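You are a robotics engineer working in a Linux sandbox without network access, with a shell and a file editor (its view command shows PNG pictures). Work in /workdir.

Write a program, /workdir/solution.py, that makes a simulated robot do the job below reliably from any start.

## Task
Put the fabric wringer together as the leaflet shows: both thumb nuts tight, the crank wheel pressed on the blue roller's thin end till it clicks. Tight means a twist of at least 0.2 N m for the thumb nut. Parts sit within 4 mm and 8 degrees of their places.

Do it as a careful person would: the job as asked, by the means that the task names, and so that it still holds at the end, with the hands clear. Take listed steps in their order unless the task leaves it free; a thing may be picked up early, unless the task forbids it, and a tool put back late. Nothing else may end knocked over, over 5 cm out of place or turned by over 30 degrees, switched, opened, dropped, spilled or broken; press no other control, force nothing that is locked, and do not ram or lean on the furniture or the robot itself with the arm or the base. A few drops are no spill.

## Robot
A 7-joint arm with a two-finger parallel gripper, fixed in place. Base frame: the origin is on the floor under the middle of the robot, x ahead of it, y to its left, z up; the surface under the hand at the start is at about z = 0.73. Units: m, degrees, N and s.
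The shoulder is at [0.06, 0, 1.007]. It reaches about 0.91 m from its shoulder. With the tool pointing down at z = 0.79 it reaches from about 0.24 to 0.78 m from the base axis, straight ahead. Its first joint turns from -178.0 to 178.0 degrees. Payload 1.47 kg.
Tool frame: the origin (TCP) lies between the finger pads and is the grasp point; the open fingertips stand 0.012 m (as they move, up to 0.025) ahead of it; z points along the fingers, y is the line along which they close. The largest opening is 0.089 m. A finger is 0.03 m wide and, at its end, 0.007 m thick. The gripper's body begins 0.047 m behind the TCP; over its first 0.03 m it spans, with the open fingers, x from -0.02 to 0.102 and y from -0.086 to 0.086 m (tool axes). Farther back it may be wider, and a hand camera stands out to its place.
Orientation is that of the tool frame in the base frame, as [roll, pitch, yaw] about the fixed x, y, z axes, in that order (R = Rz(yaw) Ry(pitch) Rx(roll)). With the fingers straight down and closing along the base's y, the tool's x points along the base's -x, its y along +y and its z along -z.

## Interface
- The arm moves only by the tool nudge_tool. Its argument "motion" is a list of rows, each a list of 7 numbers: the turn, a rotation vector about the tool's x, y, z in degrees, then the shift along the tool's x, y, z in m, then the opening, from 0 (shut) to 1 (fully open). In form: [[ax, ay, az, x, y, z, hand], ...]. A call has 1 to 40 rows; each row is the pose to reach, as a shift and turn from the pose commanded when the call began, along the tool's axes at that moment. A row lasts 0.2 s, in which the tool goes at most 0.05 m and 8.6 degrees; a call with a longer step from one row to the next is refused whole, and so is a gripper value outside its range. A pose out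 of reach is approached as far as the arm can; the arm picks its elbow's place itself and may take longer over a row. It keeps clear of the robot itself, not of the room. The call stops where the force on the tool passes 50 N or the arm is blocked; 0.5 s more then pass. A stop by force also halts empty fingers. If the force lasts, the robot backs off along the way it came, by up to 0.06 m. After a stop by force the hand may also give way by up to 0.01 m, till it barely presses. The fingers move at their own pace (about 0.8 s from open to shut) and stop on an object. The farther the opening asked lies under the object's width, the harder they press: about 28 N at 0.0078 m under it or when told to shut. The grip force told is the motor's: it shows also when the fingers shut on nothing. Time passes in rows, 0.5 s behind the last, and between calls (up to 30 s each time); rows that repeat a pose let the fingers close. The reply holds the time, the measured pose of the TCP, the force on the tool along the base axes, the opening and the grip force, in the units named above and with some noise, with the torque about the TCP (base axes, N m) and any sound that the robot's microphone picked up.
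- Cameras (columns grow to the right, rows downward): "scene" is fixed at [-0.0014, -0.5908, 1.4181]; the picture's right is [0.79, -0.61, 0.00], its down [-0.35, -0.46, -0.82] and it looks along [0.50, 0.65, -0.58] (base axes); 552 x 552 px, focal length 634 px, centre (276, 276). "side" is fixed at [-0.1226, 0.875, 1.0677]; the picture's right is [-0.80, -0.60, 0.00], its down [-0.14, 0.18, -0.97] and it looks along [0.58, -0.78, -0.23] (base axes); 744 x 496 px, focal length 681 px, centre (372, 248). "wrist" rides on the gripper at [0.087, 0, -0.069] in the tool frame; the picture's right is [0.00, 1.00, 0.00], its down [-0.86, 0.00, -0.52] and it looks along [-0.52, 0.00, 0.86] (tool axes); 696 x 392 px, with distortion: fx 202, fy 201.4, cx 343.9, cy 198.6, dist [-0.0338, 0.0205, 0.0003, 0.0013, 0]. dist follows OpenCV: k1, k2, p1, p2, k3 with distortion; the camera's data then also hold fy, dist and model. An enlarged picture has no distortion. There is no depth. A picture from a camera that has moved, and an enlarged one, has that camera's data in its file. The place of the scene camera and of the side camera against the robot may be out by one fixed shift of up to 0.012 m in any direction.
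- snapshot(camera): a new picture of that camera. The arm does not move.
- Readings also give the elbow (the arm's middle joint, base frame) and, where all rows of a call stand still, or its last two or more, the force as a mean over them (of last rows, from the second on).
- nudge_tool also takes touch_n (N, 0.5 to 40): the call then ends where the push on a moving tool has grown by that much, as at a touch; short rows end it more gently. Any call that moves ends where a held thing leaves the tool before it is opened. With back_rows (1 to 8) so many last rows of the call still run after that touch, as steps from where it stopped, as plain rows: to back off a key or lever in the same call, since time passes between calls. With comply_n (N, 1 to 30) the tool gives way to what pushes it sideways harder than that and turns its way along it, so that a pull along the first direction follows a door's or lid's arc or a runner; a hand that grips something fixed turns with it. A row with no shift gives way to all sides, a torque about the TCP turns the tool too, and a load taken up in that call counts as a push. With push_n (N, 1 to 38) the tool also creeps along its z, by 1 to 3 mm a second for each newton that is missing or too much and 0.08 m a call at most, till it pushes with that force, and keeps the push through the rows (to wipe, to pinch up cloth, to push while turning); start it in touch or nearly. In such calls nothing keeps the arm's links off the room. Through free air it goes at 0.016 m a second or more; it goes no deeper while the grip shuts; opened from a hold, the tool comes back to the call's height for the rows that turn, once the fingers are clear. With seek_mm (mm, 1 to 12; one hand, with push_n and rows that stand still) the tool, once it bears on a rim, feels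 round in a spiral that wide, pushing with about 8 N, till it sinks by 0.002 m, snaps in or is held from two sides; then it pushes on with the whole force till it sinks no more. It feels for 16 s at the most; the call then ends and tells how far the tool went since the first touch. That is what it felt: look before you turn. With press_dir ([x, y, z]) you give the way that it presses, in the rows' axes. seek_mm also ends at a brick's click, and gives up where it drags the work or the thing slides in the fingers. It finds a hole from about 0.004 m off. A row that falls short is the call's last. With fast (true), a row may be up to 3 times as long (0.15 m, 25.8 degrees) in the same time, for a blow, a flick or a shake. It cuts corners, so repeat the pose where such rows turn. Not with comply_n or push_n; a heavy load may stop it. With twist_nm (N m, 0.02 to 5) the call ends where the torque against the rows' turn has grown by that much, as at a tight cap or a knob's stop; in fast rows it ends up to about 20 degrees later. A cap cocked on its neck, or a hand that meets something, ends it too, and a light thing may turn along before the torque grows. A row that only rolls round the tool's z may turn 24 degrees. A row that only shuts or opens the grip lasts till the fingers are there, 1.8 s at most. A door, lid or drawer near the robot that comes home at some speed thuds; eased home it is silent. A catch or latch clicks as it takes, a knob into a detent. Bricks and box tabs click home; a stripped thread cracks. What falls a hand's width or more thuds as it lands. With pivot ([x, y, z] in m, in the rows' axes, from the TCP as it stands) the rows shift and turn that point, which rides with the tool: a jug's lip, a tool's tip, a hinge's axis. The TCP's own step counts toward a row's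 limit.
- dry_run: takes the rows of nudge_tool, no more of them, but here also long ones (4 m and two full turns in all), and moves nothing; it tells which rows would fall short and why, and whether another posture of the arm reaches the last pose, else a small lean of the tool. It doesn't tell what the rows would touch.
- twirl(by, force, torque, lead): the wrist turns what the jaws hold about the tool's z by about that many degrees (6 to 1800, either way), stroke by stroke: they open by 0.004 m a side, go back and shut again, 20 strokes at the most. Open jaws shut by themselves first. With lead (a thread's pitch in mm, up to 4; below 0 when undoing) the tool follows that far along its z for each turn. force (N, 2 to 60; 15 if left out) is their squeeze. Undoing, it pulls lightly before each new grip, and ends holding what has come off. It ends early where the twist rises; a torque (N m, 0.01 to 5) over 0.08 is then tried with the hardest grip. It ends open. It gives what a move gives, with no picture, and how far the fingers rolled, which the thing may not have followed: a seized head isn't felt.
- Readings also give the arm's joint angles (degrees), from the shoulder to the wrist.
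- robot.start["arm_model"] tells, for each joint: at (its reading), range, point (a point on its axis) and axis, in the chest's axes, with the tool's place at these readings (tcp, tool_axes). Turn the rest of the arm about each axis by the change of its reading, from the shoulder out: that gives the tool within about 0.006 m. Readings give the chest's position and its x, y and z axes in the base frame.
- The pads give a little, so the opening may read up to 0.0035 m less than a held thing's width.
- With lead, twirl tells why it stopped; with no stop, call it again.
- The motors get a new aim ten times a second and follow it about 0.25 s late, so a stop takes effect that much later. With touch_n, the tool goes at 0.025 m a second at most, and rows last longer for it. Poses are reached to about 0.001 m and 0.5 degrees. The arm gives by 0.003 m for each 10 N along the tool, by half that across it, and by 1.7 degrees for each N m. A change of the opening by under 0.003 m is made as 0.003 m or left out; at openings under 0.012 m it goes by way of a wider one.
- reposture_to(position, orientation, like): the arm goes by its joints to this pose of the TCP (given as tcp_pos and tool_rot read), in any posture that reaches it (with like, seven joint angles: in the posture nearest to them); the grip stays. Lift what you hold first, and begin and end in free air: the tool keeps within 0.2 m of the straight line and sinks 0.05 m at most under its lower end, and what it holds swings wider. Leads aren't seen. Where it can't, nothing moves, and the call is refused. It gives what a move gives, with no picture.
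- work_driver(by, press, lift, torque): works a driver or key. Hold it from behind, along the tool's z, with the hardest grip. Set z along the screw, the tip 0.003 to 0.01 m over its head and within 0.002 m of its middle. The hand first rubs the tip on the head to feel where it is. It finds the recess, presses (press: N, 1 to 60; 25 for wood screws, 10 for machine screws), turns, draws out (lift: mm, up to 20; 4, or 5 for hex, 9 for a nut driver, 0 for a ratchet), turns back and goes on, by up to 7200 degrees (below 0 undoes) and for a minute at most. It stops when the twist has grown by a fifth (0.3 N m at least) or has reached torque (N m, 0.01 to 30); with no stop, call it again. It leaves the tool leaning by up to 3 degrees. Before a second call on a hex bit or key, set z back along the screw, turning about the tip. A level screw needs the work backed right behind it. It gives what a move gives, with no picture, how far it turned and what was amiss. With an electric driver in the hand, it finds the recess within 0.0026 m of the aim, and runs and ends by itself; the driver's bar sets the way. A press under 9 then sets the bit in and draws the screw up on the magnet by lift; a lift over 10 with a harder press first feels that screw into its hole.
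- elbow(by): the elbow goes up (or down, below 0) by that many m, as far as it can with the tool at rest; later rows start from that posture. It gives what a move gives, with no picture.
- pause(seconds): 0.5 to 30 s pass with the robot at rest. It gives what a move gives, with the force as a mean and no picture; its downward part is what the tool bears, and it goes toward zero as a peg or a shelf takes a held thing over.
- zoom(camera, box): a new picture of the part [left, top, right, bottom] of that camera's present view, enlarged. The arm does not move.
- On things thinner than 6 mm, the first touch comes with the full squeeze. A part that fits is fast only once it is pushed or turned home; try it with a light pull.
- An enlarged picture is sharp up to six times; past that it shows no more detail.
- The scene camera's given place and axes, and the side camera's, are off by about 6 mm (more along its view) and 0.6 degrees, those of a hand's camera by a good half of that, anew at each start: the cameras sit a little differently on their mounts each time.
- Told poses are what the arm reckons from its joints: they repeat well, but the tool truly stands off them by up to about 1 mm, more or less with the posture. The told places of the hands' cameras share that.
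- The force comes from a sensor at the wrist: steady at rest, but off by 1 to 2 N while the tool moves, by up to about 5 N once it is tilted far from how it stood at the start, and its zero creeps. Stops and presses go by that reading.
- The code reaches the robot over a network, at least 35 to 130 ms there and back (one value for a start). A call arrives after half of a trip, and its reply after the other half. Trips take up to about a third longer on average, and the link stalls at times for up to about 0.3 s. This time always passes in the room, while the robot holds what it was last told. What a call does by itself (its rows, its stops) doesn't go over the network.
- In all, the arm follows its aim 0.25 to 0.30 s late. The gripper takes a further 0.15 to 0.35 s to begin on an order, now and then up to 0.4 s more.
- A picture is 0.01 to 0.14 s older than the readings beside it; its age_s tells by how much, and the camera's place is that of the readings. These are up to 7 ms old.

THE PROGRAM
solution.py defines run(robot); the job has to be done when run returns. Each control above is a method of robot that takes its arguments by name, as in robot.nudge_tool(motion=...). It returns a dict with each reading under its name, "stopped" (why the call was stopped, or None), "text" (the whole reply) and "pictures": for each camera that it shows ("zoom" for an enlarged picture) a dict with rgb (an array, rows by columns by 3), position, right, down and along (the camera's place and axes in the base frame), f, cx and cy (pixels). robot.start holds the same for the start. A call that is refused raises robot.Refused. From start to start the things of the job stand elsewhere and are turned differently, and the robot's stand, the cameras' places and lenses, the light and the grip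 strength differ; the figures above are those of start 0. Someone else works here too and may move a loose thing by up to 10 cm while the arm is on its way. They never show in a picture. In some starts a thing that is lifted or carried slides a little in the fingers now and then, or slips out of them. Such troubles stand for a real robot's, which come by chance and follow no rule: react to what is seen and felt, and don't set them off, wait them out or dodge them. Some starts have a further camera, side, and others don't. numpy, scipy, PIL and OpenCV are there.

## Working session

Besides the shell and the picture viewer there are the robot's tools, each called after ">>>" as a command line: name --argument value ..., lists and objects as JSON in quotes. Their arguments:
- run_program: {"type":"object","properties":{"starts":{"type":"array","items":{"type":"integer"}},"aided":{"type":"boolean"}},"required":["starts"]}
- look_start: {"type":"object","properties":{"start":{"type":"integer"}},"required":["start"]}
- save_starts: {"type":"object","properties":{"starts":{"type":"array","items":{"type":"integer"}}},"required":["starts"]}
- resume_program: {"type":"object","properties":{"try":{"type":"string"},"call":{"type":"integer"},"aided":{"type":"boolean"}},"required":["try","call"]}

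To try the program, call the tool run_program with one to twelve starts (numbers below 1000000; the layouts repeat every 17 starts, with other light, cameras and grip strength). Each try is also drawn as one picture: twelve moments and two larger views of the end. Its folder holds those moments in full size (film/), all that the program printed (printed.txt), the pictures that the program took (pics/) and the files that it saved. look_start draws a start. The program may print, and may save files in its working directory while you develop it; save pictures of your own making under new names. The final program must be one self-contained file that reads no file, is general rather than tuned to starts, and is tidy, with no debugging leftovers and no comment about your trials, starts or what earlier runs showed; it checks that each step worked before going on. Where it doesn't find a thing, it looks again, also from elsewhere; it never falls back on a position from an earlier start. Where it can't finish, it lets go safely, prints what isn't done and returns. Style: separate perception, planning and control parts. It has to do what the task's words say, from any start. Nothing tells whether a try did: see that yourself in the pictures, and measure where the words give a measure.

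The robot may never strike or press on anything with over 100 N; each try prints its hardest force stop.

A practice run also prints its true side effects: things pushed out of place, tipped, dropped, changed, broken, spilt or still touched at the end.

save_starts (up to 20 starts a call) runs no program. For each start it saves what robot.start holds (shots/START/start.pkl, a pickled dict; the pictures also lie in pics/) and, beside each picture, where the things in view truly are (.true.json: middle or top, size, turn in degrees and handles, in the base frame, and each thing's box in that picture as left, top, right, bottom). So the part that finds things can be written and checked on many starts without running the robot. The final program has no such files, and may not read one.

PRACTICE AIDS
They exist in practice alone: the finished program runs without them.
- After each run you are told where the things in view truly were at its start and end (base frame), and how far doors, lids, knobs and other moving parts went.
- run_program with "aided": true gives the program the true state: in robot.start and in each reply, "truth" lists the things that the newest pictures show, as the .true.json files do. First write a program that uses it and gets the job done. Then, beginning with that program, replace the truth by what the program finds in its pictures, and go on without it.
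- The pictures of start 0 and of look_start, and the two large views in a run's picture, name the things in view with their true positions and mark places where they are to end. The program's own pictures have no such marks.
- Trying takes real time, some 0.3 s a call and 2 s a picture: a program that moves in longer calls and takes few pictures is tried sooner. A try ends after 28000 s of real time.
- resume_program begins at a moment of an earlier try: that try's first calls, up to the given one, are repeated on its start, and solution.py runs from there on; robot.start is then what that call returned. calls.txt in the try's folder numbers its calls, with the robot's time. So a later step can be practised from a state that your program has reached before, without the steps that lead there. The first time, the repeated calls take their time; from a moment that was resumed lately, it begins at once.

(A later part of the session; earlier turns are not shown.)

```bash
cd /workdir; cat src/60_scout.py
```

```text
# ======================================================================================
# The job
# ======================================================================================

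TABLE_HEIGHT = 0.73


class Scout:
    """Takes the hand camera to where things can be seen, and keeps the bench up to date."""

    def __init__(self, hand, camera):
        self.hand, self.arm, self.camera = hand, hand.arm, camera
        self.planner, self.bench = hand.planner, hand.planner.bench
        self.shoulder = self.planner.kinematics.shoulder
        self.doubted = []

    def look(self, points):
        return self.camera.look(self.arm.tool, points)

    def look_around(self, centre, radius):
        return self.look(centre + radius * np.array([X, Y, -X, -Y]) @ self.arm.tool[:3, :3].T)

    def look_at_load(self, points=()):
        """A view of the load and the points, the tool's pose, and what may hide the load."""
        tool = self.arm.tool
        view = self.look([*apply(tool, self.hand.load.surroundings(0.012)), *points])
        return view, tool, [self.hand.body(), *self.bench.wringer()]

    def on_bench(self, azimuth, radius):
        """The point of the mat's plane at that azimuth and distance from the shoulder."""
        return self.shoulder * (1, 1, 0) + radius * turn(Z, azimuth) @ X + self.bench.height * Z

    def stand(self, point, yaw, distance, aside=15, lean=0):
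        tool = viewpoint(self.camera, point, yaw, distance, aside, lean)
        self.hand.travel(self.hand.free_pose(tool))

    def screens(self, without=None):
        """All that may hide a part from the hand camera."""
        return [*self.hand.bodies(), *self.bench.wringer(),
                *(item.body for item in self.bench.loose if item is not without)]

    # The frame

    def frame_near(self, centre, span):
        """The frame's pose, if it shows around a point from where the hand stands."""
        centre = centre * (1, 1, 0) + self.bench.height * Z
        view = self.look_around(centre + 0.05 * Z, span / 2)
        found = sifted(find(view, [FRAME], centre, span + 0.1, self.hand.bodies()))
        return found[0].pose if found else None

    def find_frame(self):
        """Looks over the table from high up till it has seen the frame."""
        first = heading(self.arm.tool[:3, 3] - self.shoulder)
        for azimuth in np.clip(first + np.array([0, 45, -45, 90, -90]), -130, 130):
            centre = self.on_bench(azimuth, 0.45)
            self.hand.swing(viewpoint(self.camera, centre, azimuth, 0.46, 20, 15))
            view = self.look_around(centre, 1.0)
            green, table = view.colours["green"], view.colours["table"]
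            for spot in colour_spots(view, FRAME, green, table, centre, 1.4)[:2]:
                self.stand(spot, heading(spot - self.shoulder), 0.37, 20, 15)
                frame = self.frame_near(spot, 0.4)
                if frame is not None:
                    return frame
        raise Setback("the frame is nowhere to be seen")

    def calibrate(self, frame):
        """Looks at the frame from three sides, to learn the camera's mount and the frame's pose."""
        looks = []
        for yaw in crosswise(frame) + np.array([75, 0, -75]):
            self.stand(frame[:3, 3], yaw, 0.34, 12)
            view = self.look(Item(FRAME, frame).surroundings(0.02))
            looks.append((view, self.hand.body()))
        frame = self.camera.calibrate(looks, frame)
        if frame is None:
            raise Setback("the frame doesn't show as expected")
        self.bench.place_frame(frame, frame[2, 3])

    def feel_floor(self):
        """Sets the fingertips down in the frame's middle; returns how high over its base they stop."""
        frame = self.bench.frame
        touch = pose(apply(frame, (BASE_PLATE[5] * MM + fingertip(0.02)) * Z), downward(crosswise(frame)))
        self.arm.opening = 0.02
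        self.hand.travel(shifted(touch, 0.18 * Z))
        if not (self.arm.feel(shifted(touch, 0.02 * Z), 5)
                or self.arm.feel(shifted(touch, -0.02 * Z), 3, 0.003)):
            raise Setback("the frame isn't where it was seen")
        return self.arm.tool[2, 3] - touch[2, 3]

    def touch_base(self):
        """Feels for the frame's base plate, which tells the height that the pictures leave open."""
        error = self.feel_floor()
        self.hand.move(shifted(self.arm.aim, 0.18 * Z))
        self.camera.lower(-error)
        self.bench.place_frame(self.bench.frame, self.bench.height + error)

    def fit_frame(self, view, guess, spread, reach, added=()):
        """The frame fitted to a view; added are (kind, seat) pairs taken to be fitted too."""
        fitted = [*self.bench.fitted, *added]
        capped = any(kind is BAR for kind, _ in fitted)
        seen = Item(CAPPED_FRAME if capped else FRAME, self.bench.on_mat(guess))
        for reach in (reach, 2 * MM):
            parts = [(kind.room, seen.pose @ at) for kind, at in fitted if kind is not BAR]
            seen = refine(seen, [view], spread, reach, [[*self.hand.bodies(), *parts]])
        seen.merit += 0.08 * capped
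        return seen

    def track_frame(self, view, added=()):
        """Measures the frame's pose anew.  Returns False if it fails to show where it ought to."""
        frame, spread = self.bench.frame, (4, 4, 1, 0, 0, 0.05)
        seen = self.fit_frame(view, frame, spread, 4 * MM, added)
        if seen.share < 0.08:
            return True
        for offset in (Y, -Y, X, -X) if seen.merit < 0.7 else ():
            other = self.fit_frame(view, frame @ pose(2 * MM * offset), spread, 2 * MM, added)
            if other.merit > seen.merit + 0.05:
                seen = other
        if seen.merit > 0.44:
            self.bench.frame = seen.pose
        return seen.merit > 0.44

    def refind_frame(self):
        """Looks for a frame that may have been moved, from one side after another."""
        frame = self.bench.frame
        near = frames_under_bar if self.bench.capped else frames_near
        for yaw in crosswise(frame) + np.array([0, 35, -35]):
            self.stand(frame[:3, 3], yaw, 0.40, 15, 10)
            view = self.look_around(frame[:3, 3], 0.24)
            seen = max((self.fit_frame(view, guess, (7, 7, 1, 0, 0, 3), 7 * MM)
                        for guess in [frame, *near(view, frame)]), key=lambda i: i.merit)
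            if seen.merit > 0.5:
                self.bench.frame = seen.pose
                return
        raise Setback("the frame is nowhere to be seen")

    # The loose parts

    def record(self, found):
        """Adds what has been found to the known parts, with little trust where there was doubt."""
        found = sifted(found)
        for item in found:
            if any(item.kind is other.kind and item.clashes(other) for other in self.doubted):
                item.merit = min(item.merit, 0.41)
        self.bench.take_in(found)

    def note(self, view, kinds, centre, span):
        """Records the parts that a view shows on the table, the large ones first."""
        for group in ([k for k in kinds if k in LONG_KINDS], [k for k in kinds if k is WHEEL],
                      [k for k in kinds if k in SMALL_KINDS and k is not WHEEL]):
            known = [*self.hand.bodies(), *self.bench.wringer(),
                     *(i.body for i in self.bench.loose
                       if i.merit > 0.55 and i.kind.solid.radius > 0.035 and i.kind not in group)]
            self.record(find(view, group, centre, span, known))

    def survey(self, kinds, least=0, first=None):
        """Looks down from one station after another till enough parts of these kinds are known."""
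        frame, outward = self.bench.frame[:3, 3], self.bench.outward
        stations = [frame + out * outward + aside * np.cross(Z, outward) for out, aside in SURVEY]
        sought = [k for k in LONG_KINDS if k in kinds] + [k for k in SMALL_KINDS if self.bench.wanted(k)]
        for item in self.bench.loose:
            item.stale = item.kind in sought
        for count, centre in enumerate(stations if first is None else [first, *stations]):
            if count >= least and not any(self.bench.lacks(kind) for kind in kinds):
                return
            yaw = heading(outward + unit((centre - self.shoulder) * (1, 1, 0)) / 2)
            tool = self.planner.within_reach(viewpoint(self.camera, centre, yaw, 0.42, 15, 15),
                                             self.hand.cloud())
            if tool is not None:
                self.hand.travel(tool)
                self.note(self.look_around(centre, 0.22), sought, centre, 0.8)

    def search_wringer(self, kind):
        """Looks from both sides for a small part that has fallen into the wringer or onto it."""
        frame = self.bench.frame
        for side in ENDS:
            point = apply(frame, side * 0.04 * Y)
            self.stand(point, crosswise(frame), 0.32, 5)
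            view = self.look(Item(FRAME, frame).surroundings(0.02))
            centres = [frame[:3, 3] * (1, 1, 0) + level * Z for level in self.bench.levels()]
            self.record([item for centre in centres
                         for item in find(view, [kind], centre, 0.3, self.screens(), props=PROPS)
                         if self.bench.in_frame(item)])

    def search(self, kind):
        """Looks for a part where the hand is, then all over the table, then in the wringer."""
        self.survey([kind], first=self.bench.on_mat(self.arm.tool)[:3, 3])
        if kind in SMALL_KINDS and self.bench.lacks(kind):
            self.search_wringer(kind)

    def doubt(self, item):
        """Forgets a part; whatever is seen in its place again will be the last choice."""
        self.bench.loose.remove(item)
        self.doubted.append(item)

    def beside(self, item, outlook):
        """Tool poses near an outlook that give a second view of an item, the best first."""
        cloud, options = self.hand.cloud(), []
        for offset, cost in ((0.075 * Y, 0), (-0.075 * Y, 0), (-0.08 * X, 0.3)):
            tool = self.planner.cleared(shifted(outlook, outlook[:3, :3] @ offset * (1, 1, 0)), cloud)
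            share = Sighting.of(self.camera.at(tool), *item.body, screens=self.bench.wringer()).share
            options.append((cost - 3 * share + 2 * gap_between(tool, self.arm.tool)[0]
                            + 4 * (tool - outlook)[2, 3], tool))
        costs = self.planner.efforts([o[1] for o in options], 0.02) / 4 + [o[0] for o in options]
        return [options[i][1] for i in np.argsort(costs) if np.isfinite(costs[i])]

    def confirm(self, item, outlook):
        """Measures a loose part from an outlook and from beside it; forgets it if it isn't there."""
        views, screens = [], []
        for tool in [*self.beside(item, outlook)[:1], outlook]:
            self.hand.travel(tool)
            views.append(self.look(item.surroundings(0.025)))
            screens.append(self.screens(item))
        props = PROPS if self.bench.in_frame(item) else ()
        seen = locate(item, views, screens, self.bench.level_under(item), props)
        if seen is None or seen.kind is not item.kind:
            self.doubt(item)
            self.bench.take_in([seen] if seen else [])
            raise Setback("it isn't where it was seen")
        item.pose, item.merit = seen.nearest_likeness(item.pose), max(seen.merit, 0.9)
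        item.seen_closely = True
        for other in self.bench.loose:
            if other is not item and views[-1].shows(views[-1].project(other.surroundings(0))).all():
                again = refine(other, views[-1:], (2, 2, 0.5, 0, 0, 4), 3 * MM, [self.screens(other)])
                if again.merit > 0.6 and again.share > 0.7:
                    other.pose = again.pose

    def vantages(self, item):
        """Tool poses from which much of a part in or by the wringer shows, the best first."""
        cloud, here, options = self.hand.cloud(), heading(self.arm.tool[:3, 0]), []
        middle = self.bench.frame[:3, 3] * (1, 1, 0) + item.middle * Z
        if item.kind in LONG_KINDS:
            yaws = heading(item.anchor()[:3, 1]) + np.array([0, -25, 25, 180, 155, 205])
            stands = itertools.product(yaws, (0,), (26, 10, -3))
        else:
            stands = itertools.product(here + np.array([0, 90, -90, 180]), (0, 0.7), (15,))
        for yaw, inward, aside in stands:
            point = item.middle + inward * (middle - item.middle)
            tool = self.planner.cleared(viewpoint(self.camera, point, yaw, 0.22, aside), cloud)
            share = Sighting.of(self.camera.at(tool), *item.body, screens=self.bench.wringer()).share
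            options.append((abs(wrap(yaw - here)) / 300 + inward / 10 - aside / 200 - 2 * share, tool))
        costs = self.planner.efforts([o[1] for o in options], 0.02) / 4 + [o[0] for o in options]
        return [options[i][1] for i in np.argsort(costs) if np.isfinite(costs[i])]

    def inspect(self, item):
        """Measures a loose part from where it shows well."""
        self.confirm(item, [*self.vantages(item), self.arm.aim][0])

    def sight_fitted(self, step):
        """How surely the part of a step shows in its seat, and where else it seems to be caught."""
        kind, seat, looks = step.kind, step.seats[0], []
        for tool in self.vantages(Item(kind, self.bench.frame @ seat))[:3]:
            self.hand.travel(tool)
            view = self.look(Item(kind, self.bench.frame @ seat).surroundings(0.04))
            self.track_frame(view, [(kind, seat)])
            frame, screens = self.bench.frame, [*self.hand.bodies(), *self.bench.wringer()]
            seated = recognise(Item(kind, frame @ seat), view, screens, step.play)
            amiss = max((recognise(Item(kind, frame @ at), view, screens, (2, 2, 1.5, 3, 3, 3))
                         for at in step.mishaps()), key=lambda item: item.merit)
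            looks.append((seated, amiss))
            lead = sum(seated.merit + 0.12 - amiss.merit for seated, amiss in looks)
            if seated.merit > 0.6 and lead > 0:
                break
        seated, amiss = (max(items, key=lambda item: item.merit) for items in zip(*looks))
        return seated.merit, amiss if lead < 0 and amiss.merit > 0.55 else None


SURVEY = [(-0.06, -0.27), (-0.08, 0), (-0.06, 0.27), (0.05, 0.15), (0.05, -0.15), (-0.22, -0.15),
          (-0.22, 0.15), (-0.05, 0.5), (-0.05, -0.5)]
```

```bash
cd /workdir; cat src/42_plan.py
```

```text
class Bench:
    """What is known to be on the table."""

    def __init__(self, height):
        self.height, self.frame, self.outward, self.limit = height, None, X, np.inf
        self.fitted, self.loose, self.cradles, self.spots = [], [], [], []

    def place_frame(self, frame, height):
        self.height = height
        self.frame = self.on_mat(frame)
        sides = [e * frame[:3, axis] for e in ENDS for axis in (0, 1)]
        self.outward = max(sides, key=lambda side: side @ frame[:3, 3])

    @property
    def capped(self):
        return not self.wanted(BAR)

    def wanted(self, kind):
        """How many parts of a kind are still to be fitted."""
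        return sum(s.kind is kind for s in LEAFLET) - sum(k is kind for k, _ in self.fitted)

    def lacks(self, kind):
        return sum(i.kind is kind and i.merit > 0.52 for i in self.loose) < self.wanted(kind)

    def take_in(self, found):
        """Keeps the likeliest of the known and the newly seen parts, as many as are wanted."""
        items = [i for i in sifted(self.loose + found) if i.middle @ self.outward < self.limit]
        self.loose = [item for n, item in enumerate(items)
                      if sum(i.kind is item.kind for i in items[:n]) < self.wanted(item.kind)]

    def note_layout(self):
        """Learns from the parts as laid out which way the mat runs and where it surely is."""
        long_parts = [i for i in self.loose if i.kind.patch is not None]
        points = np.array([self.frame[:3, 3], *(i.middle for i in long_parts)])[:, :2]
        if len(points) > 3:
            across = np.append(np.linalg.eigh(np.cov(points.T))[1][:, 0], 0)
            self.outward = across * np.sign(across @ self.outward)
            self.limit = (points @ self.outward[:2]).max() + 0.07
            self.take_in([])
        self.cradles = [(i.kind.cradle, self.on_mat(i.anchor())) for i in long_parts if i.kind.cradle]
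        places = np.array([self.frame[:3, 3], *(i.middle for i in self.loose)])
        places += 0.2 * (places.mean(axis=0) - places)
        self.spots = [self.on_mat(pose(a + s * (b - a))) for s in (0, 0.25, 0.5)
                      for a, b in itertools.permutations(places, 2)]

    def on_mat(self, where):
        return shifted(where, (self.height - where[2, 3]) * Z)

    def in_frame(self, item):
        middle = apply(inverse(self.frame), item.middle)
        return bool((np.abs(middle[:2]) < FRAME.solid.bounds[1, :2] + 0.01).all())

    def levels(self):
        """The heights at which a part may lie in the wringer: its base, the pan, the top bar."""
        return self.height + np.array([13.3, 17.3, 146][:2 + self.capped]) * MM

    def level_under(self, item):
        """The height of the surface on which an item most likely lies."""
        bottom = apply(item.pose, item.kind.skin)[:, 2].min()
        levels = [self.height, *(self.levels() if self.in_frame(item) else ())]
        return min(levels, key=lambda level: abs(level - bottom))

    def wringer(self):
        if self.frame is None:
            return []
        return [(FRAME.solid, self.frame), *((k.room, self.frame @ at) for k, at in self.fitted)]

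    def bodies(self, without=None):
        return [*self.wringer(), *self.cradles,
                *((i.kind.room, i.pose) for i in self.loose if i is not without)]

    def sunk(self, item):
        """How far an item reaches below the mat's top, if it lies beside the mat."""
        depth = self.height - apply(item.pose, item.kind.skin)[:, 2].min()
        return depth if depth > 4 * MM else 0.0

    def floor(self, points, item=None):
        """Height of the surface under each point.  Beside the mat it's known only at an item."""
        heights = np.full(len(points), self.height)
        if item is not None and self.sunk(item):
            outline = apply(item.pose, item.kind.skin)
            foot = outline[outline[:, 2] < outline[:, 2].min() + 1.5 * MM]
            heights[points @ self.outward < (foot @ self.outward).max() - MM] -= self.sunk(item)
        return heights

    def gap(self, points, without=None, enough=0.03):
        """How far the points stay from all things on the table, up to a distance that is enough."""
        low, high = points.min(axis=0) - enough, points.max(axis=0) + enough
        for solid, where in self.bodies(without):
            corners = apply(where, solid.corners)
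            if (corners.max(axis=0) > low).all() and (corners.min(axis=0) < high).all():
                local = apply(inverse(where), points)
                near = ((local > solid.bounds[0] - enough) & (local < solid.bounds[1] + enough)).all(1)
                if near.any():
                    enough = min(enough, solid.distance(local[near]).min())
                    if enough <= 0:
                        break
        return enough

    def room_to_turn(self, goal):
        """Whether the frame meets nothing on the table on its way to another pose."""
        others = [*self.cradles, *((item.kind.room, item.pose) for item in self.loose)]
        outline = FRAME.skin[::5]
        return all(solid.distance(apply(inverse(where) @ stance, outline)).min() > 0.01
                   for stance in between([self.frame, goal], 0.02, 10)[1:] for solid, where in others)

    def free_spots(self, item, count):
        """Roomy places on the mat, not far from an item."""
        def merit(spot):
            room = self.gap(spot[None, :3, 3] + 0.02 * Z, item, 0.07)
            from_frame = FRAME.solid.distance(apply(inverse(self.frame), [spot[:3, 3]]))[0]
            return (room + 0.3 * min(from_frame, 0.14) - 0.1 * abs(np.hypot(*spot[:2, 3]) - 0.47)
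                    - 0.05 * np.linalg.norm(spot[:3, 3] - item.middle))

        chosen = []
        for spot in sorted(self.spots, key=merit, reverse=True):
            if len(chosen) < count and all(gap_between(spot, s)[0] > 0.05 for s in chosen):
                chosen.append(spot)
        return chosen


class Grip:
    """A way to hold a part, as the tool's pose in the part's frame.

    The fingers close along `closing` and point along `down`, leaning by `tilt` degrees about the
    closing line.  The point `centre` of the part lies `depth` behind their tips and `side` toward
    the hand camera.  Lengths in millimetres.
    """

    def __init__(self, width, centre, closing, down, depth, side=0, tilt=0, cost=0.0):
        along = turn(closing, tilt) @ down
        axes = np.array([np.cross(closing, along), closing, along]).T
        self.pose = pose(np.array(centre) * MM - axes @ (side * MM, 0, fingertip(width) - depth * MM), axes)
        self.width, self.cost = width, cost


def fitting_grips(kind):
    """The grips with which a part can go in.  On a long part, an end lies under the camera."""
    def both_ways(centre, closing, down, choices):
        return [Grip(kind.across, centre, e * closing, down, *choice) for e in ENDS for choice in choices]

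    if kind is PAN:
        return both_ways((0, 0, 16), Y, -Z, [(9.5, 18)])
    if kind is BAR:
        return both_ways((0, 0, 12), Y, -Z, [(10, -25)])
    if kind in (BLUE_ROLLER, WHITE_ROLLER):
        return both_ways((0, 0, 0), Y, X, [(9, 18), (5, 18, 0, 0.3)])
    if kind is ROD:
        return both_ways((0, 0, 0), Y, X, [(7, -27), (4, -27, 0, 0.3)])
    if kind is SPRING:
        return both_ways((0, 0, 20), X, -Z, [(5, side, 0, abs(side) / 10) for side in (0, -8, 8)])
    if kind is NUT:
        return both_ways((0, 0, 15), Y, -Z, [(12, 0)])[:1]
    if kind is WHEEL:
        return both_ways((0, 0, 25), Y, -Z, [(11.6, 0, tilt, abs(abs(tilt) - 45) / 50)
                                             for tilt in (-55, -45, -35, 35, 45)])[:5]
    depth = 6.5 if kind is BEARING else 4
    return both_ways((0, 0, 9), X, -Z, [(depth, side, 0, abs(side) / 20) for side in (0, -7, 7)]
                     + [(3, 0, tilt, 1.0) for tilt in (-15, 15)])


def shifting_grips(item, rest, sunk=0.0):
    """The best grips on a small part that keep the fingers off the table now and in a new rest.

    sunk: how far the part now reaches below the surface that the fingers have to clear.
    """
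    kind, (down, later) = item.kind, (p[:3, :3].T @ -Z for p in (item.pose, rest))
    if not kind.round:
        jaws = [(kind.across, X), (0.030, Y)]
    else:
        tipped = [unit(np.cross(Z, d)) for d in (down, later) if abs(d[2]) < 0.97]
        jaws = [(kind.across, c) for c in tipped[:1] or [turn(Z, a) @ X for a in range(0, 180, 30)]]
    skin = kind.solid.skin(MM) / MM
    offsets = np.array(list(itertools.product(range(-20, 21), np.arange(-8, 12.1, 0.5))))
    grips = []
    for (width, axis), e, tilt in itertools.product(jaws, ENDS, TILTS):
        closing = e * axis
        if max(abs(closing @ down), abs(closing @ later)) > 0.2:
            continue
        contact = skin[skin @ closing > (skin @ closing).max() - 0.1]
        contact = contact[::1 + len(contact) // 80]
        centre = contact.mean(axis=0) - closing * (contact @ closing).mean()
        level = unit(down - closing * (closing @ down))
        along = turn(closing, tilt) @ level
        plane = np.array([np.cross(along, closing), along])
        free = np.all([(centre + offsets @ plane) @ d + 15 * abs(plane[0] @ d) < (skin @ d).max() - gap
                       for d, gap in ((down, 1.5 + sunk / MM), (later, 1.5))], axis=0)
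        within = ((contact - centre) @ plane.T)[None] - offsets[:, None]
        bite = np.minimum(15 - np.abs(within[..., 0]), -within[..., 1]).clip(0, 3).mean(axis=1) / 3
        costs = np.where(free & (bite > 0.08), 0.3 / (bite + 0.01) + np.abs(offsets[:, 0]) / 30, np.inf)
        for index in {np.where(zone, costs, np.inf).argmin()
                      for zone in (True, offsets[:, 0] > 7, offsets[:, 0] < -7)}:
            if np.isfinite(costs[index]):
                side, depth = offsets[index]
                grips.append(Grip(width, centre, closing, level, depth, side, tilt,
                                  costs[index] + (tilt / 60) ** 2 / 2))
    return grips


def placings(kind, rest, spots):
    """Poses of a small part that stands in a given way on the spots, turned every way."""
    rest = shifted(rest, -apply(rest, kind.solid.middle) * (1, 1, 0)
                   - Z * apply(rest, kind.skin)[:, 2].min())
    return [spot @ spin(Z, yaw) @ rest for spot in spots for yaw in range(0, 360, 30)]


class Plan:
    """How a part gets from where it lies to a goal: pick and put are poses of the tool."""

    def __init__(self, cost, grip, pick, opening, goal, drop):
        self.cost, self.grip, self.pick, self.opening = cost, grip, pick, opening
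        self.goal, self.drop, self.shifting = goal, drop, False


def cost_of(plan):
    return plan.cost if plan else 100


class Planner:
    """Chooses grips, postures and paths that keep the hand clear of everything."""

    MARGIN = 0.018

    def __init__(self, kinematics, bench, eye):
        self.kinematics, self.bench, self.eye = kinematics, bench, eye
        self.spurned = []

    def efforts(self, tools, lift=0.06):
        """The strain of each tool pose, infinite unless the arm can also rise from it."""
        tools = np.array(tools).reshape(-1, 4, 4)
        efforts = np.full(len(tools), np.inf)
        sane = tools[:, 2, 2] < -0.25
        if sane.any():
            both = np.concatenate([tools[sane], [shifted(t, lift * Z) for t in tools[sane]]])
            efforts[sane] = self.kinematics.postures(both)[1].reshape(2, -1).max(axis=0)
        return efforts

    def aversion(self, tool):
        """A cost for trying again at a pose of the tool at which something went wrong."""
        gaps = [gap_between(tool, other) for other in self.spurned]
        return sum(2.5 for distance, angle in gaps if distance < 0.02 and angle < 8)

    def off_floor(self, tool, width, item=None):
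        points = apply(tool, hand_skin(width))
        height = points[:, 2] - self.bench.floor(points, item)
        return height.min() > 1.2 * MM and height[hand_skin(width)[:, 2] < -0.04].min() > 5 * MM

    def crowding(self, tool, opening, without, least=2.3 * MM):
        """A cost for how near the hand comes to other things, at a pose and just above it."""
        skin = hand_skin(opening)
        fingers, body = (apply(tool, skin[(skin[:, 2] > -0.04) == low]) for low in (True, False))
        gap = min(self.bench.gap(points + rise * Z, without, 0.012 + extra) - extra
                  for points, extra in ((fingers, 0), (body, 3 * MM)) for rise in (0, 0.02, 0.05, 0.1))
        return np.inf if gap < least else (1 - gap / 0.012) ** 2

    def hidden(self, item, tool):
        """Whether the wringer stands between the hand camera and an item."""
        eye = apply(tool, self.eye)
        rays = item.surroundings(0) - eye
        lengths = np.linalg.norm(rays, axis=1)
        return any((solid.cast(apply(inverse(where), eye), rays @ where[:3, :3])[0] < 1 - 0.01 / lengths).any()
                   for solid, where in self.bench.wringer())

    def best_pick(self, item, grips, likenesses, without):
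        """Cost, tool pose and opening of the easiest way to take an item with one of the grips."""
        picks = [(item.pose @ like @ g.pose, g.width) for like in likenesses for g in grips]
        picks = [(tool, width) for tool, width in picks
                 if tool[2, 2] < -0.45 and self.off_floor(tool, width, item)]
        efforts = self.efforts([tool for tool, _ in picks]) + [self.aversion(p[0]) for p in picks]
        if item.kind.patch is not None:
            efforts += [8 * (1 + tool[2, 2]) for tool, _ in picks]
        best = (np.inf, None, None)
        for index in np.argsort(efforts):
            tool, width = picks[index]
            for spare, narrowness in ((0.016, 0), (0.007, 0.4)):
                cost = efforts[index] + narrowness
                if cost < best[0]:
                    cost += self.crowding(tool, width + spare, without)
                    cost += 1.5 * (item.kind in SMALL_KINDS and self.hidden(item, hovering(tool)))
                    best = min(best, (cost, tool, width + spare), key=lambda option: option[0])
        return best

    def best_put(self, item, grip, goals, drops):
        """Cost, goal and height of release of the easiest way to bring a gripped item there."""
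        opening = grip.width + RELEASE
        options = []
        for goal in goals:
            for drop in drops:
                tool = shifted(goal @ grip.pose, drop * Z)
                if tool[2, 2] < -0.25 and self.off_floor(tool, grip.width):
                    crowding = self.crowding(tool, opening, item)
                    if np.isfinite(crowding):
                        cost = 0.5 * crowding + (drop - drops[0]) / 0.01 + self.aversion(tool)
                        options.append((cost, goal, drop, tool))
                        break
        if not options:
            return np.inf, None, None
        tools = [o[3] for o in options]
        costs = np.minimum(self.efforts(tools), self.efforts(tools, 0.018) + 0.7)
        costs += [o[0] for o in options]
        return costs.min(), *options[costs.argmin()][1:3]

    def plan(self, item, grips, goals, drops=(0.0,), likenesses=(UPRIGHT,), patience=12):
        """The cheapest way to bring an item to one of the goals, or None."""
        best = None
        for grip in sorted(grips, key=lambda g: g.cost):
            if patience == 0:
                break
            if not self.off_floor(shifted(goals[0] @ grip.pose, drops[-1] * Z), grip.width):
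                continue
            taking, pick, opening = self.best_pick(item, [grip], likenesses, item)
            if np.isfinite(taking):
                putting, goal, drop = self.best_put(item, grip, goals, drops)
                if np.isfinite(putting):
                    patience -= 1
                    if best is None or grip.cost + taking + putting < best.cost:
                        best = Plan(grip.cost + taking + putting, grip, pick, opening, goal, drop)
        return best

    def suits(self, item, plan):
        """Whether a plan's pick is still clear of the things around the item."""
        return np.isfinite(self.crowding(plan.pick, plan.opening, item, 1.6 * MM))

    def plan_fitting(self, item, step):
        """The way from where an item lies straight into the wringer, if there is one."""
        kind = item.kind
        likenesses = [like for like in kind.likenesses
                      if kind.patch is not None or (item.pose @ like)[2, 2] > 0.95]
        return self.plan(item, fitting_grips(kind), [self.bench.frame @ s for s in step.seats],
                         step.drops, likenesses)

    def plan_shifting(self, item):
        """The way to a roomy spot: upright if possible, else lying so that it can be stood up."""
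        kind, spots = item.kind, self.bench.free_spots(item, 4)
        uprights = (UPRIGHT, END_FOR_END) if kind in (SPRING, BEARING) else (UPRIGHT,)
        depths = {0.0, self.bench.sunk(item), 1.5 * MM * self.bench.in_frame(item)}

        def grips_for(rest):
            return [grip for sunk in depths for grip in shifting_grips(item, rest, sunk)]

        for rest in uprights:
            plan = self.plan(item, grips_for(rest), placings(kind, rest, spots[:2]))
            if plan:
                return plan
        down = item.pose[:3, :3].T @ -Z
        side = unit(down * (1, 1, 0)) if abs(down[2]) < 0.9 else Y
        if not kind.round:
            side = Y * (np.sign(side[1]) or 1)
        lying = pose(rotation=aligning(side, -Z))
        grips = [grip for rest in uprights for grip in shifting_grips(Item(kind, lying), rest)
                 if (rest @ grip.pose)[2, 2] < -0.45]
        goals = placings(kind, lying, spots)
        costs = np.array([self.best_pick(Item(kind, goal), grips, [UPRIGHT], item)[0]
                          for goal in goals])
        goals = [goals[i] for i in np.argsort(costs)[:6] if np.isfinite(costs[i])]
        return self.plan(item, grips_for(lying), goals) if goals else None

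    def plan_dragging(self, item):
        """Where the shut fingers press on a hemmed-in part, and the way to draw it out, or None."""
        outline = apply(item.pose, item.kind.skin)
        if abs(outline[:, 2].min() - self.bench.level_under(item)) > 4 * MM:
            return None
        central = outline[np.hypot(*(outline - item.middle)[:, :2].T) < 0.016]
        top = item.middle * (1, 1, 0) + (central[:, 2].max() + fingertip(0)) * Z
        here, options = self.bench.gap(outline, item), []
        for yaw in range(0, 360, 15):
            way = 0.04 * turn(Z, yaw) @ X
            gaps = [self.bench.gap(outline + share * way, item) for share in (0.2, 0.4, 0.7, 1)]
            if min(gaps) > min(here, 4 * MM) - MM:
                astray = min(np.hypot(*(item.middle + way - s[:3, 3])[:2]) for s in self.bench.spots)
                options.append((astray / 3 - gaps[-1] - min(gaps), way))
        for _, way in sorted(options, key=lambda option: option[0]):
            tools = [pose(top, downward(heading(way) + yaw)) for yaw in (0, 180, 90, -90)]
            costs = self.efforts(tools) + (0, 0, 1, 1) + [
                self.aversion(t) + sum(self.crowding(shifted(t, share * way), 0, item)
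                                       for share in (0, 0.5, 1)) for t in tools]
            if np.isfinite(costs.min()):
                return tools[costs.argmin()], way
        return None

    def can_put(self, step):
        """Whether some grip takes a step's part up to its place and into it."""
        goals = [self.bench.frame @ seat for seat in step.seats]
        run_up = 0.04 * self.bench.frame[:3, :3] @ step.way
        for grip in fitting_grips(step.kind):
            efforts = self.efforts([shifted(goal @ grip.pose, run_up) for goal in goals], 0.018)
            within = list(itertools.compress(goals, np.isfinite(efforts)))
            if np.isfinite(self.best_put(None, grip, within, step.drops)[0]):
                return True
        return False

    def plan_turning(self, item, step):
        """A pose of the wringer at which the hand reaches a step's place, if it doesn't as it is.

        The wringer is also drawn in, so that it has room to be turned back.
        """
        if self.can_put(step):
            return None
        options = []
        for angle, way in itertools.product(range(30, 121, 15), ENDS):
            other = Planner(self.kinematics, copy.copy(self.bench), self.eye)
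            stance = other.bench.frame = self.bench.frame @ pose(-WHEEL_ROOM * X, turn(Z, way * angle))
            if self.bench.room_to_turn(stance) and other.can_put(step):
                options.append((cost_of(other.plan_fitting(item, step)) + angle / 90, stance))
        return min(options, key=lambda option: option[0])[1] if options else None

    def wringer_handle(self, goal):
        """The tool's pose in the frame that holds the top bar best on the way to a goal."""
        def cost(handle):
            joints, strains = self.kinematics.postures([self.bench.frame @ handle, goal @ handle])
            return strains.sum() + np.ptp(joints, axis=0).max() / 100

        grips = [Grip(BAR.across, (0, 0, 12), e * Y, -Z, 11) for e in ENDS]
        return min((BAR_SEAT @ grip.pose for grip in grips), key=cost)

    def cleared(self, tool, cloud):
        """The pose, raised till a cloud of points that rides with the tool is clear of all."""
        while True:
            points = apply(tool, cloud)
            room = min(self.bench.gap(points, None, self.MARGIN),
                       points[:, 2].min() - self.bench.height)
            if room > self.MARGIN - 0.1 * MM:
                return tool
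            tool = shifted(tool, max(self.MARGIN - room, 5 * MM) * Z)

    def within_reach(self, tool, cloud):
        """The nearest pose in free air that the arm reaches: more upright, or nearer its middle."""
        outward = (tool[:3, 3] - self.kinematics.shoulder) * (1, 1, 0)
        inward = unit(outward) * np.sign(0.4 - np.linalg.norm(outward))
        lean, axis = angle_between(tool[:3, 2], -Z), np.cross(tool[:3, 2], -Z)
        righted = [pose(tool[:3, 3], turn(axis, by) @ tool[:3, :3])
                   for by in np.arange(2, min(lean, 15) + 0.1, 2)]
        for option in [tool, *righted, *(shifted(tool, by * inward) for by in np.arange(1, 20) * 0.015)]:
            free = self.cleared(option, cloud)
            if np.isfinite(self.efforts([free], 0.015)[0]):
                return free
        return None

    def path(self, start, joints, end, end_joints, cloud):
        """Waypoints that rise over whatever lies between two poses, and turn as the joints do."""
        turned = np.abs(end_joints - joints)[4:].max()
        count = math.ceil(max(1, gap_between(start, end)[0] / 0.025, turned / 12))
        shares = np.linspace(0, 1, count + 1)
        guides = self.kinematics.forward(joints + np.outer(shares, end_joints - joints))[0]
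        ends = np.array([start[:3, 3], end[:3, 3]]) - guides[[0, -1], :3, 3] * (1, 1, 0)
        poses = [pose(guide[:3, 3] * (1, 1, 0) + ends[0] + s * (ends[1] - ends[0]), guide[:3, :3])
                 for s, guide in zip(shares, guides)]
        poses[0], poses[-1] = start, end
        heights = np.array([self.cleared(p, cloud)[2, 3] for p in poses])
        heights = np.minimum(np.maximum.accumulate(heights),
                             np.maximum.accumulate(heights[::-1])[::-1])
        heights = ndimage.maximum_filter1d(heights, 3, mode="nearest")
        return [shifted(p, (h - p[2, 3]) * Z) for p, h in zip(poses, heights)] + [end]


def crosswise(frame):
    """The heading across the frame that leads away from the robot."""
    return heading(frame[:3, 1] * np.copysign(1, frame[:3, 1] @ frame[:3, 3]))


def hovering(pick):
    """The tool pose from which the hand has its last look at a part."""
    return shifted(pick @ pose(-0.05 * Z), 0.025 * Z)


def viewpoint(camera, point, yaw, distance, aside=15, lean=0):
    """The tool pose from which a point lies that far from the hand camera.

    aside: the angle from the fingers' direction to the point.  lean: how far the fingers point
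    away from straight down, toward the camera's side.
    """
    rotation = downward(yaw) @ turn(Y, lean)
    return pose(point - rotation @ (camera.told[:3, 3] + distance * turn(Y, -aside) @ Z), rotation)


class Step:
    """One line of the leaflet: a part and its place in the frame (millimetres).

    entry: how far from its place it first meets the frame.  turns: the ways round in which it
    may go there.  drops: how far above its place it may be let go, the best first.  way: the
    direction from which it comes.  Nudges are the pushes (N) that help it in, each with how far
    around it feels for the way.  Slack is how far short of its place it may seem to stop.
    """

    def __init__(self, kind, place, entry, turns=(UPRIGHT,), drops=(0,), way=Z):
        self.kind, self.entry, self.drops, self.way = kind, entry * MM, np.array(drops) * MM, way
        self.seats = [pose(np.array(place) * MM) @ t for t in turns]
        self.nudges = [(7, 4 * MM)] if kind in (NUT, WHEEL) else [(6, 0), (9, 0), (12, 0)]
        self.slack = {PAN: 12, ROD: 4.5, BAR: 7, BLUE_ROLLER: 7, WHITE_ROLLER: 7}.get(kind, 2) * MM
        self.play = (1, 1, 0.5, 2, 2, 2) if kind in SMALL_KINDS else (1.2, 0.7, 0.4, 0.3, 0.3, 0.5)

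    def mishaps(self):
        """Where the part may have been caught on the way to its seat."""
        seat, middle = self.seats[0], pose(self.kind.solid.middle)
        tilts = (0, 30, -30, 60, -60, 90) if self.kind is SPRING else (0,)
        caught = [shifted(seat @ middle @ spin(X, tilt) @ inverse(middle), rise * self.way)
                  for tilt in tilts for rise in np.arange(0, self.entry + 8 * MM, 4 * MM)
                  if tilt or rise > min(self.slack, 7 * MM)]
        if self.kind is ROD:
            caught += [pose(seat[:3, 3] + (e * 7 * MM, 0, 4 * MM), turn(Y, 2 * e) @ seat[:3, :3])
                       for e in ENDS]
        return caught


RELEASE = 6 * MM
WHEEL_ROOM = 33 * MM  # how much longer the wringer is with its wheel
TILTS = (0, -15, 15, -32, 32, -45, 45, -58, 58)
ANY_WAY = [spin(Z, yaw) for yaw in range(0, 360, 30)]
LEAFLET = [
    Step(PAN, (0, 0, 13.3), 5.3),
    *(Step(BEARING, (e * 105, 0, 27.3), 106.7, drops=range(50, 80, 2)) for e in ENDS),
    Step(BLUE_ROLLER, (0, 0, 52.3), 88.7, [LYING]),
    Step(WHITE_ROLLER, (0, 0, 88.3), 52.7, [LYING]),
    *(Step(BLOCK, (e * 105, 0, 95.3), 38.7, drops=(0, 2, 4, 8)) for e in ENDS),
    *(Step(SPRING, (e * 105, 0, 113.3), 20.7, drops=(4.5,)) for e in ENDS),
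    Step(BAR, BAR_SEAT[:3, 3] / MM, 26),
    *(Step(NUT, (e * 105, e * 17.5, 146), 14, ANY_WAY) for e in ENDS),
    *(Step(ROD, (0, e * 45.5, 70.5), 11,
           [pose(e * np.clip(20 - lean, 0, 8) / 2 * MM * Y) @ spin(X, -e * lean) @ LYING
            for lean in (40, 35, 30, 25, 20, 15, 13.5, 12, 9, 3)], range(0, 80, 2)) for e in ENDS),
    Step(WHEEL, (120.5, 0, 52.3), 17, [LYING @ way for way in ANY_WAY], way=X),
]
```

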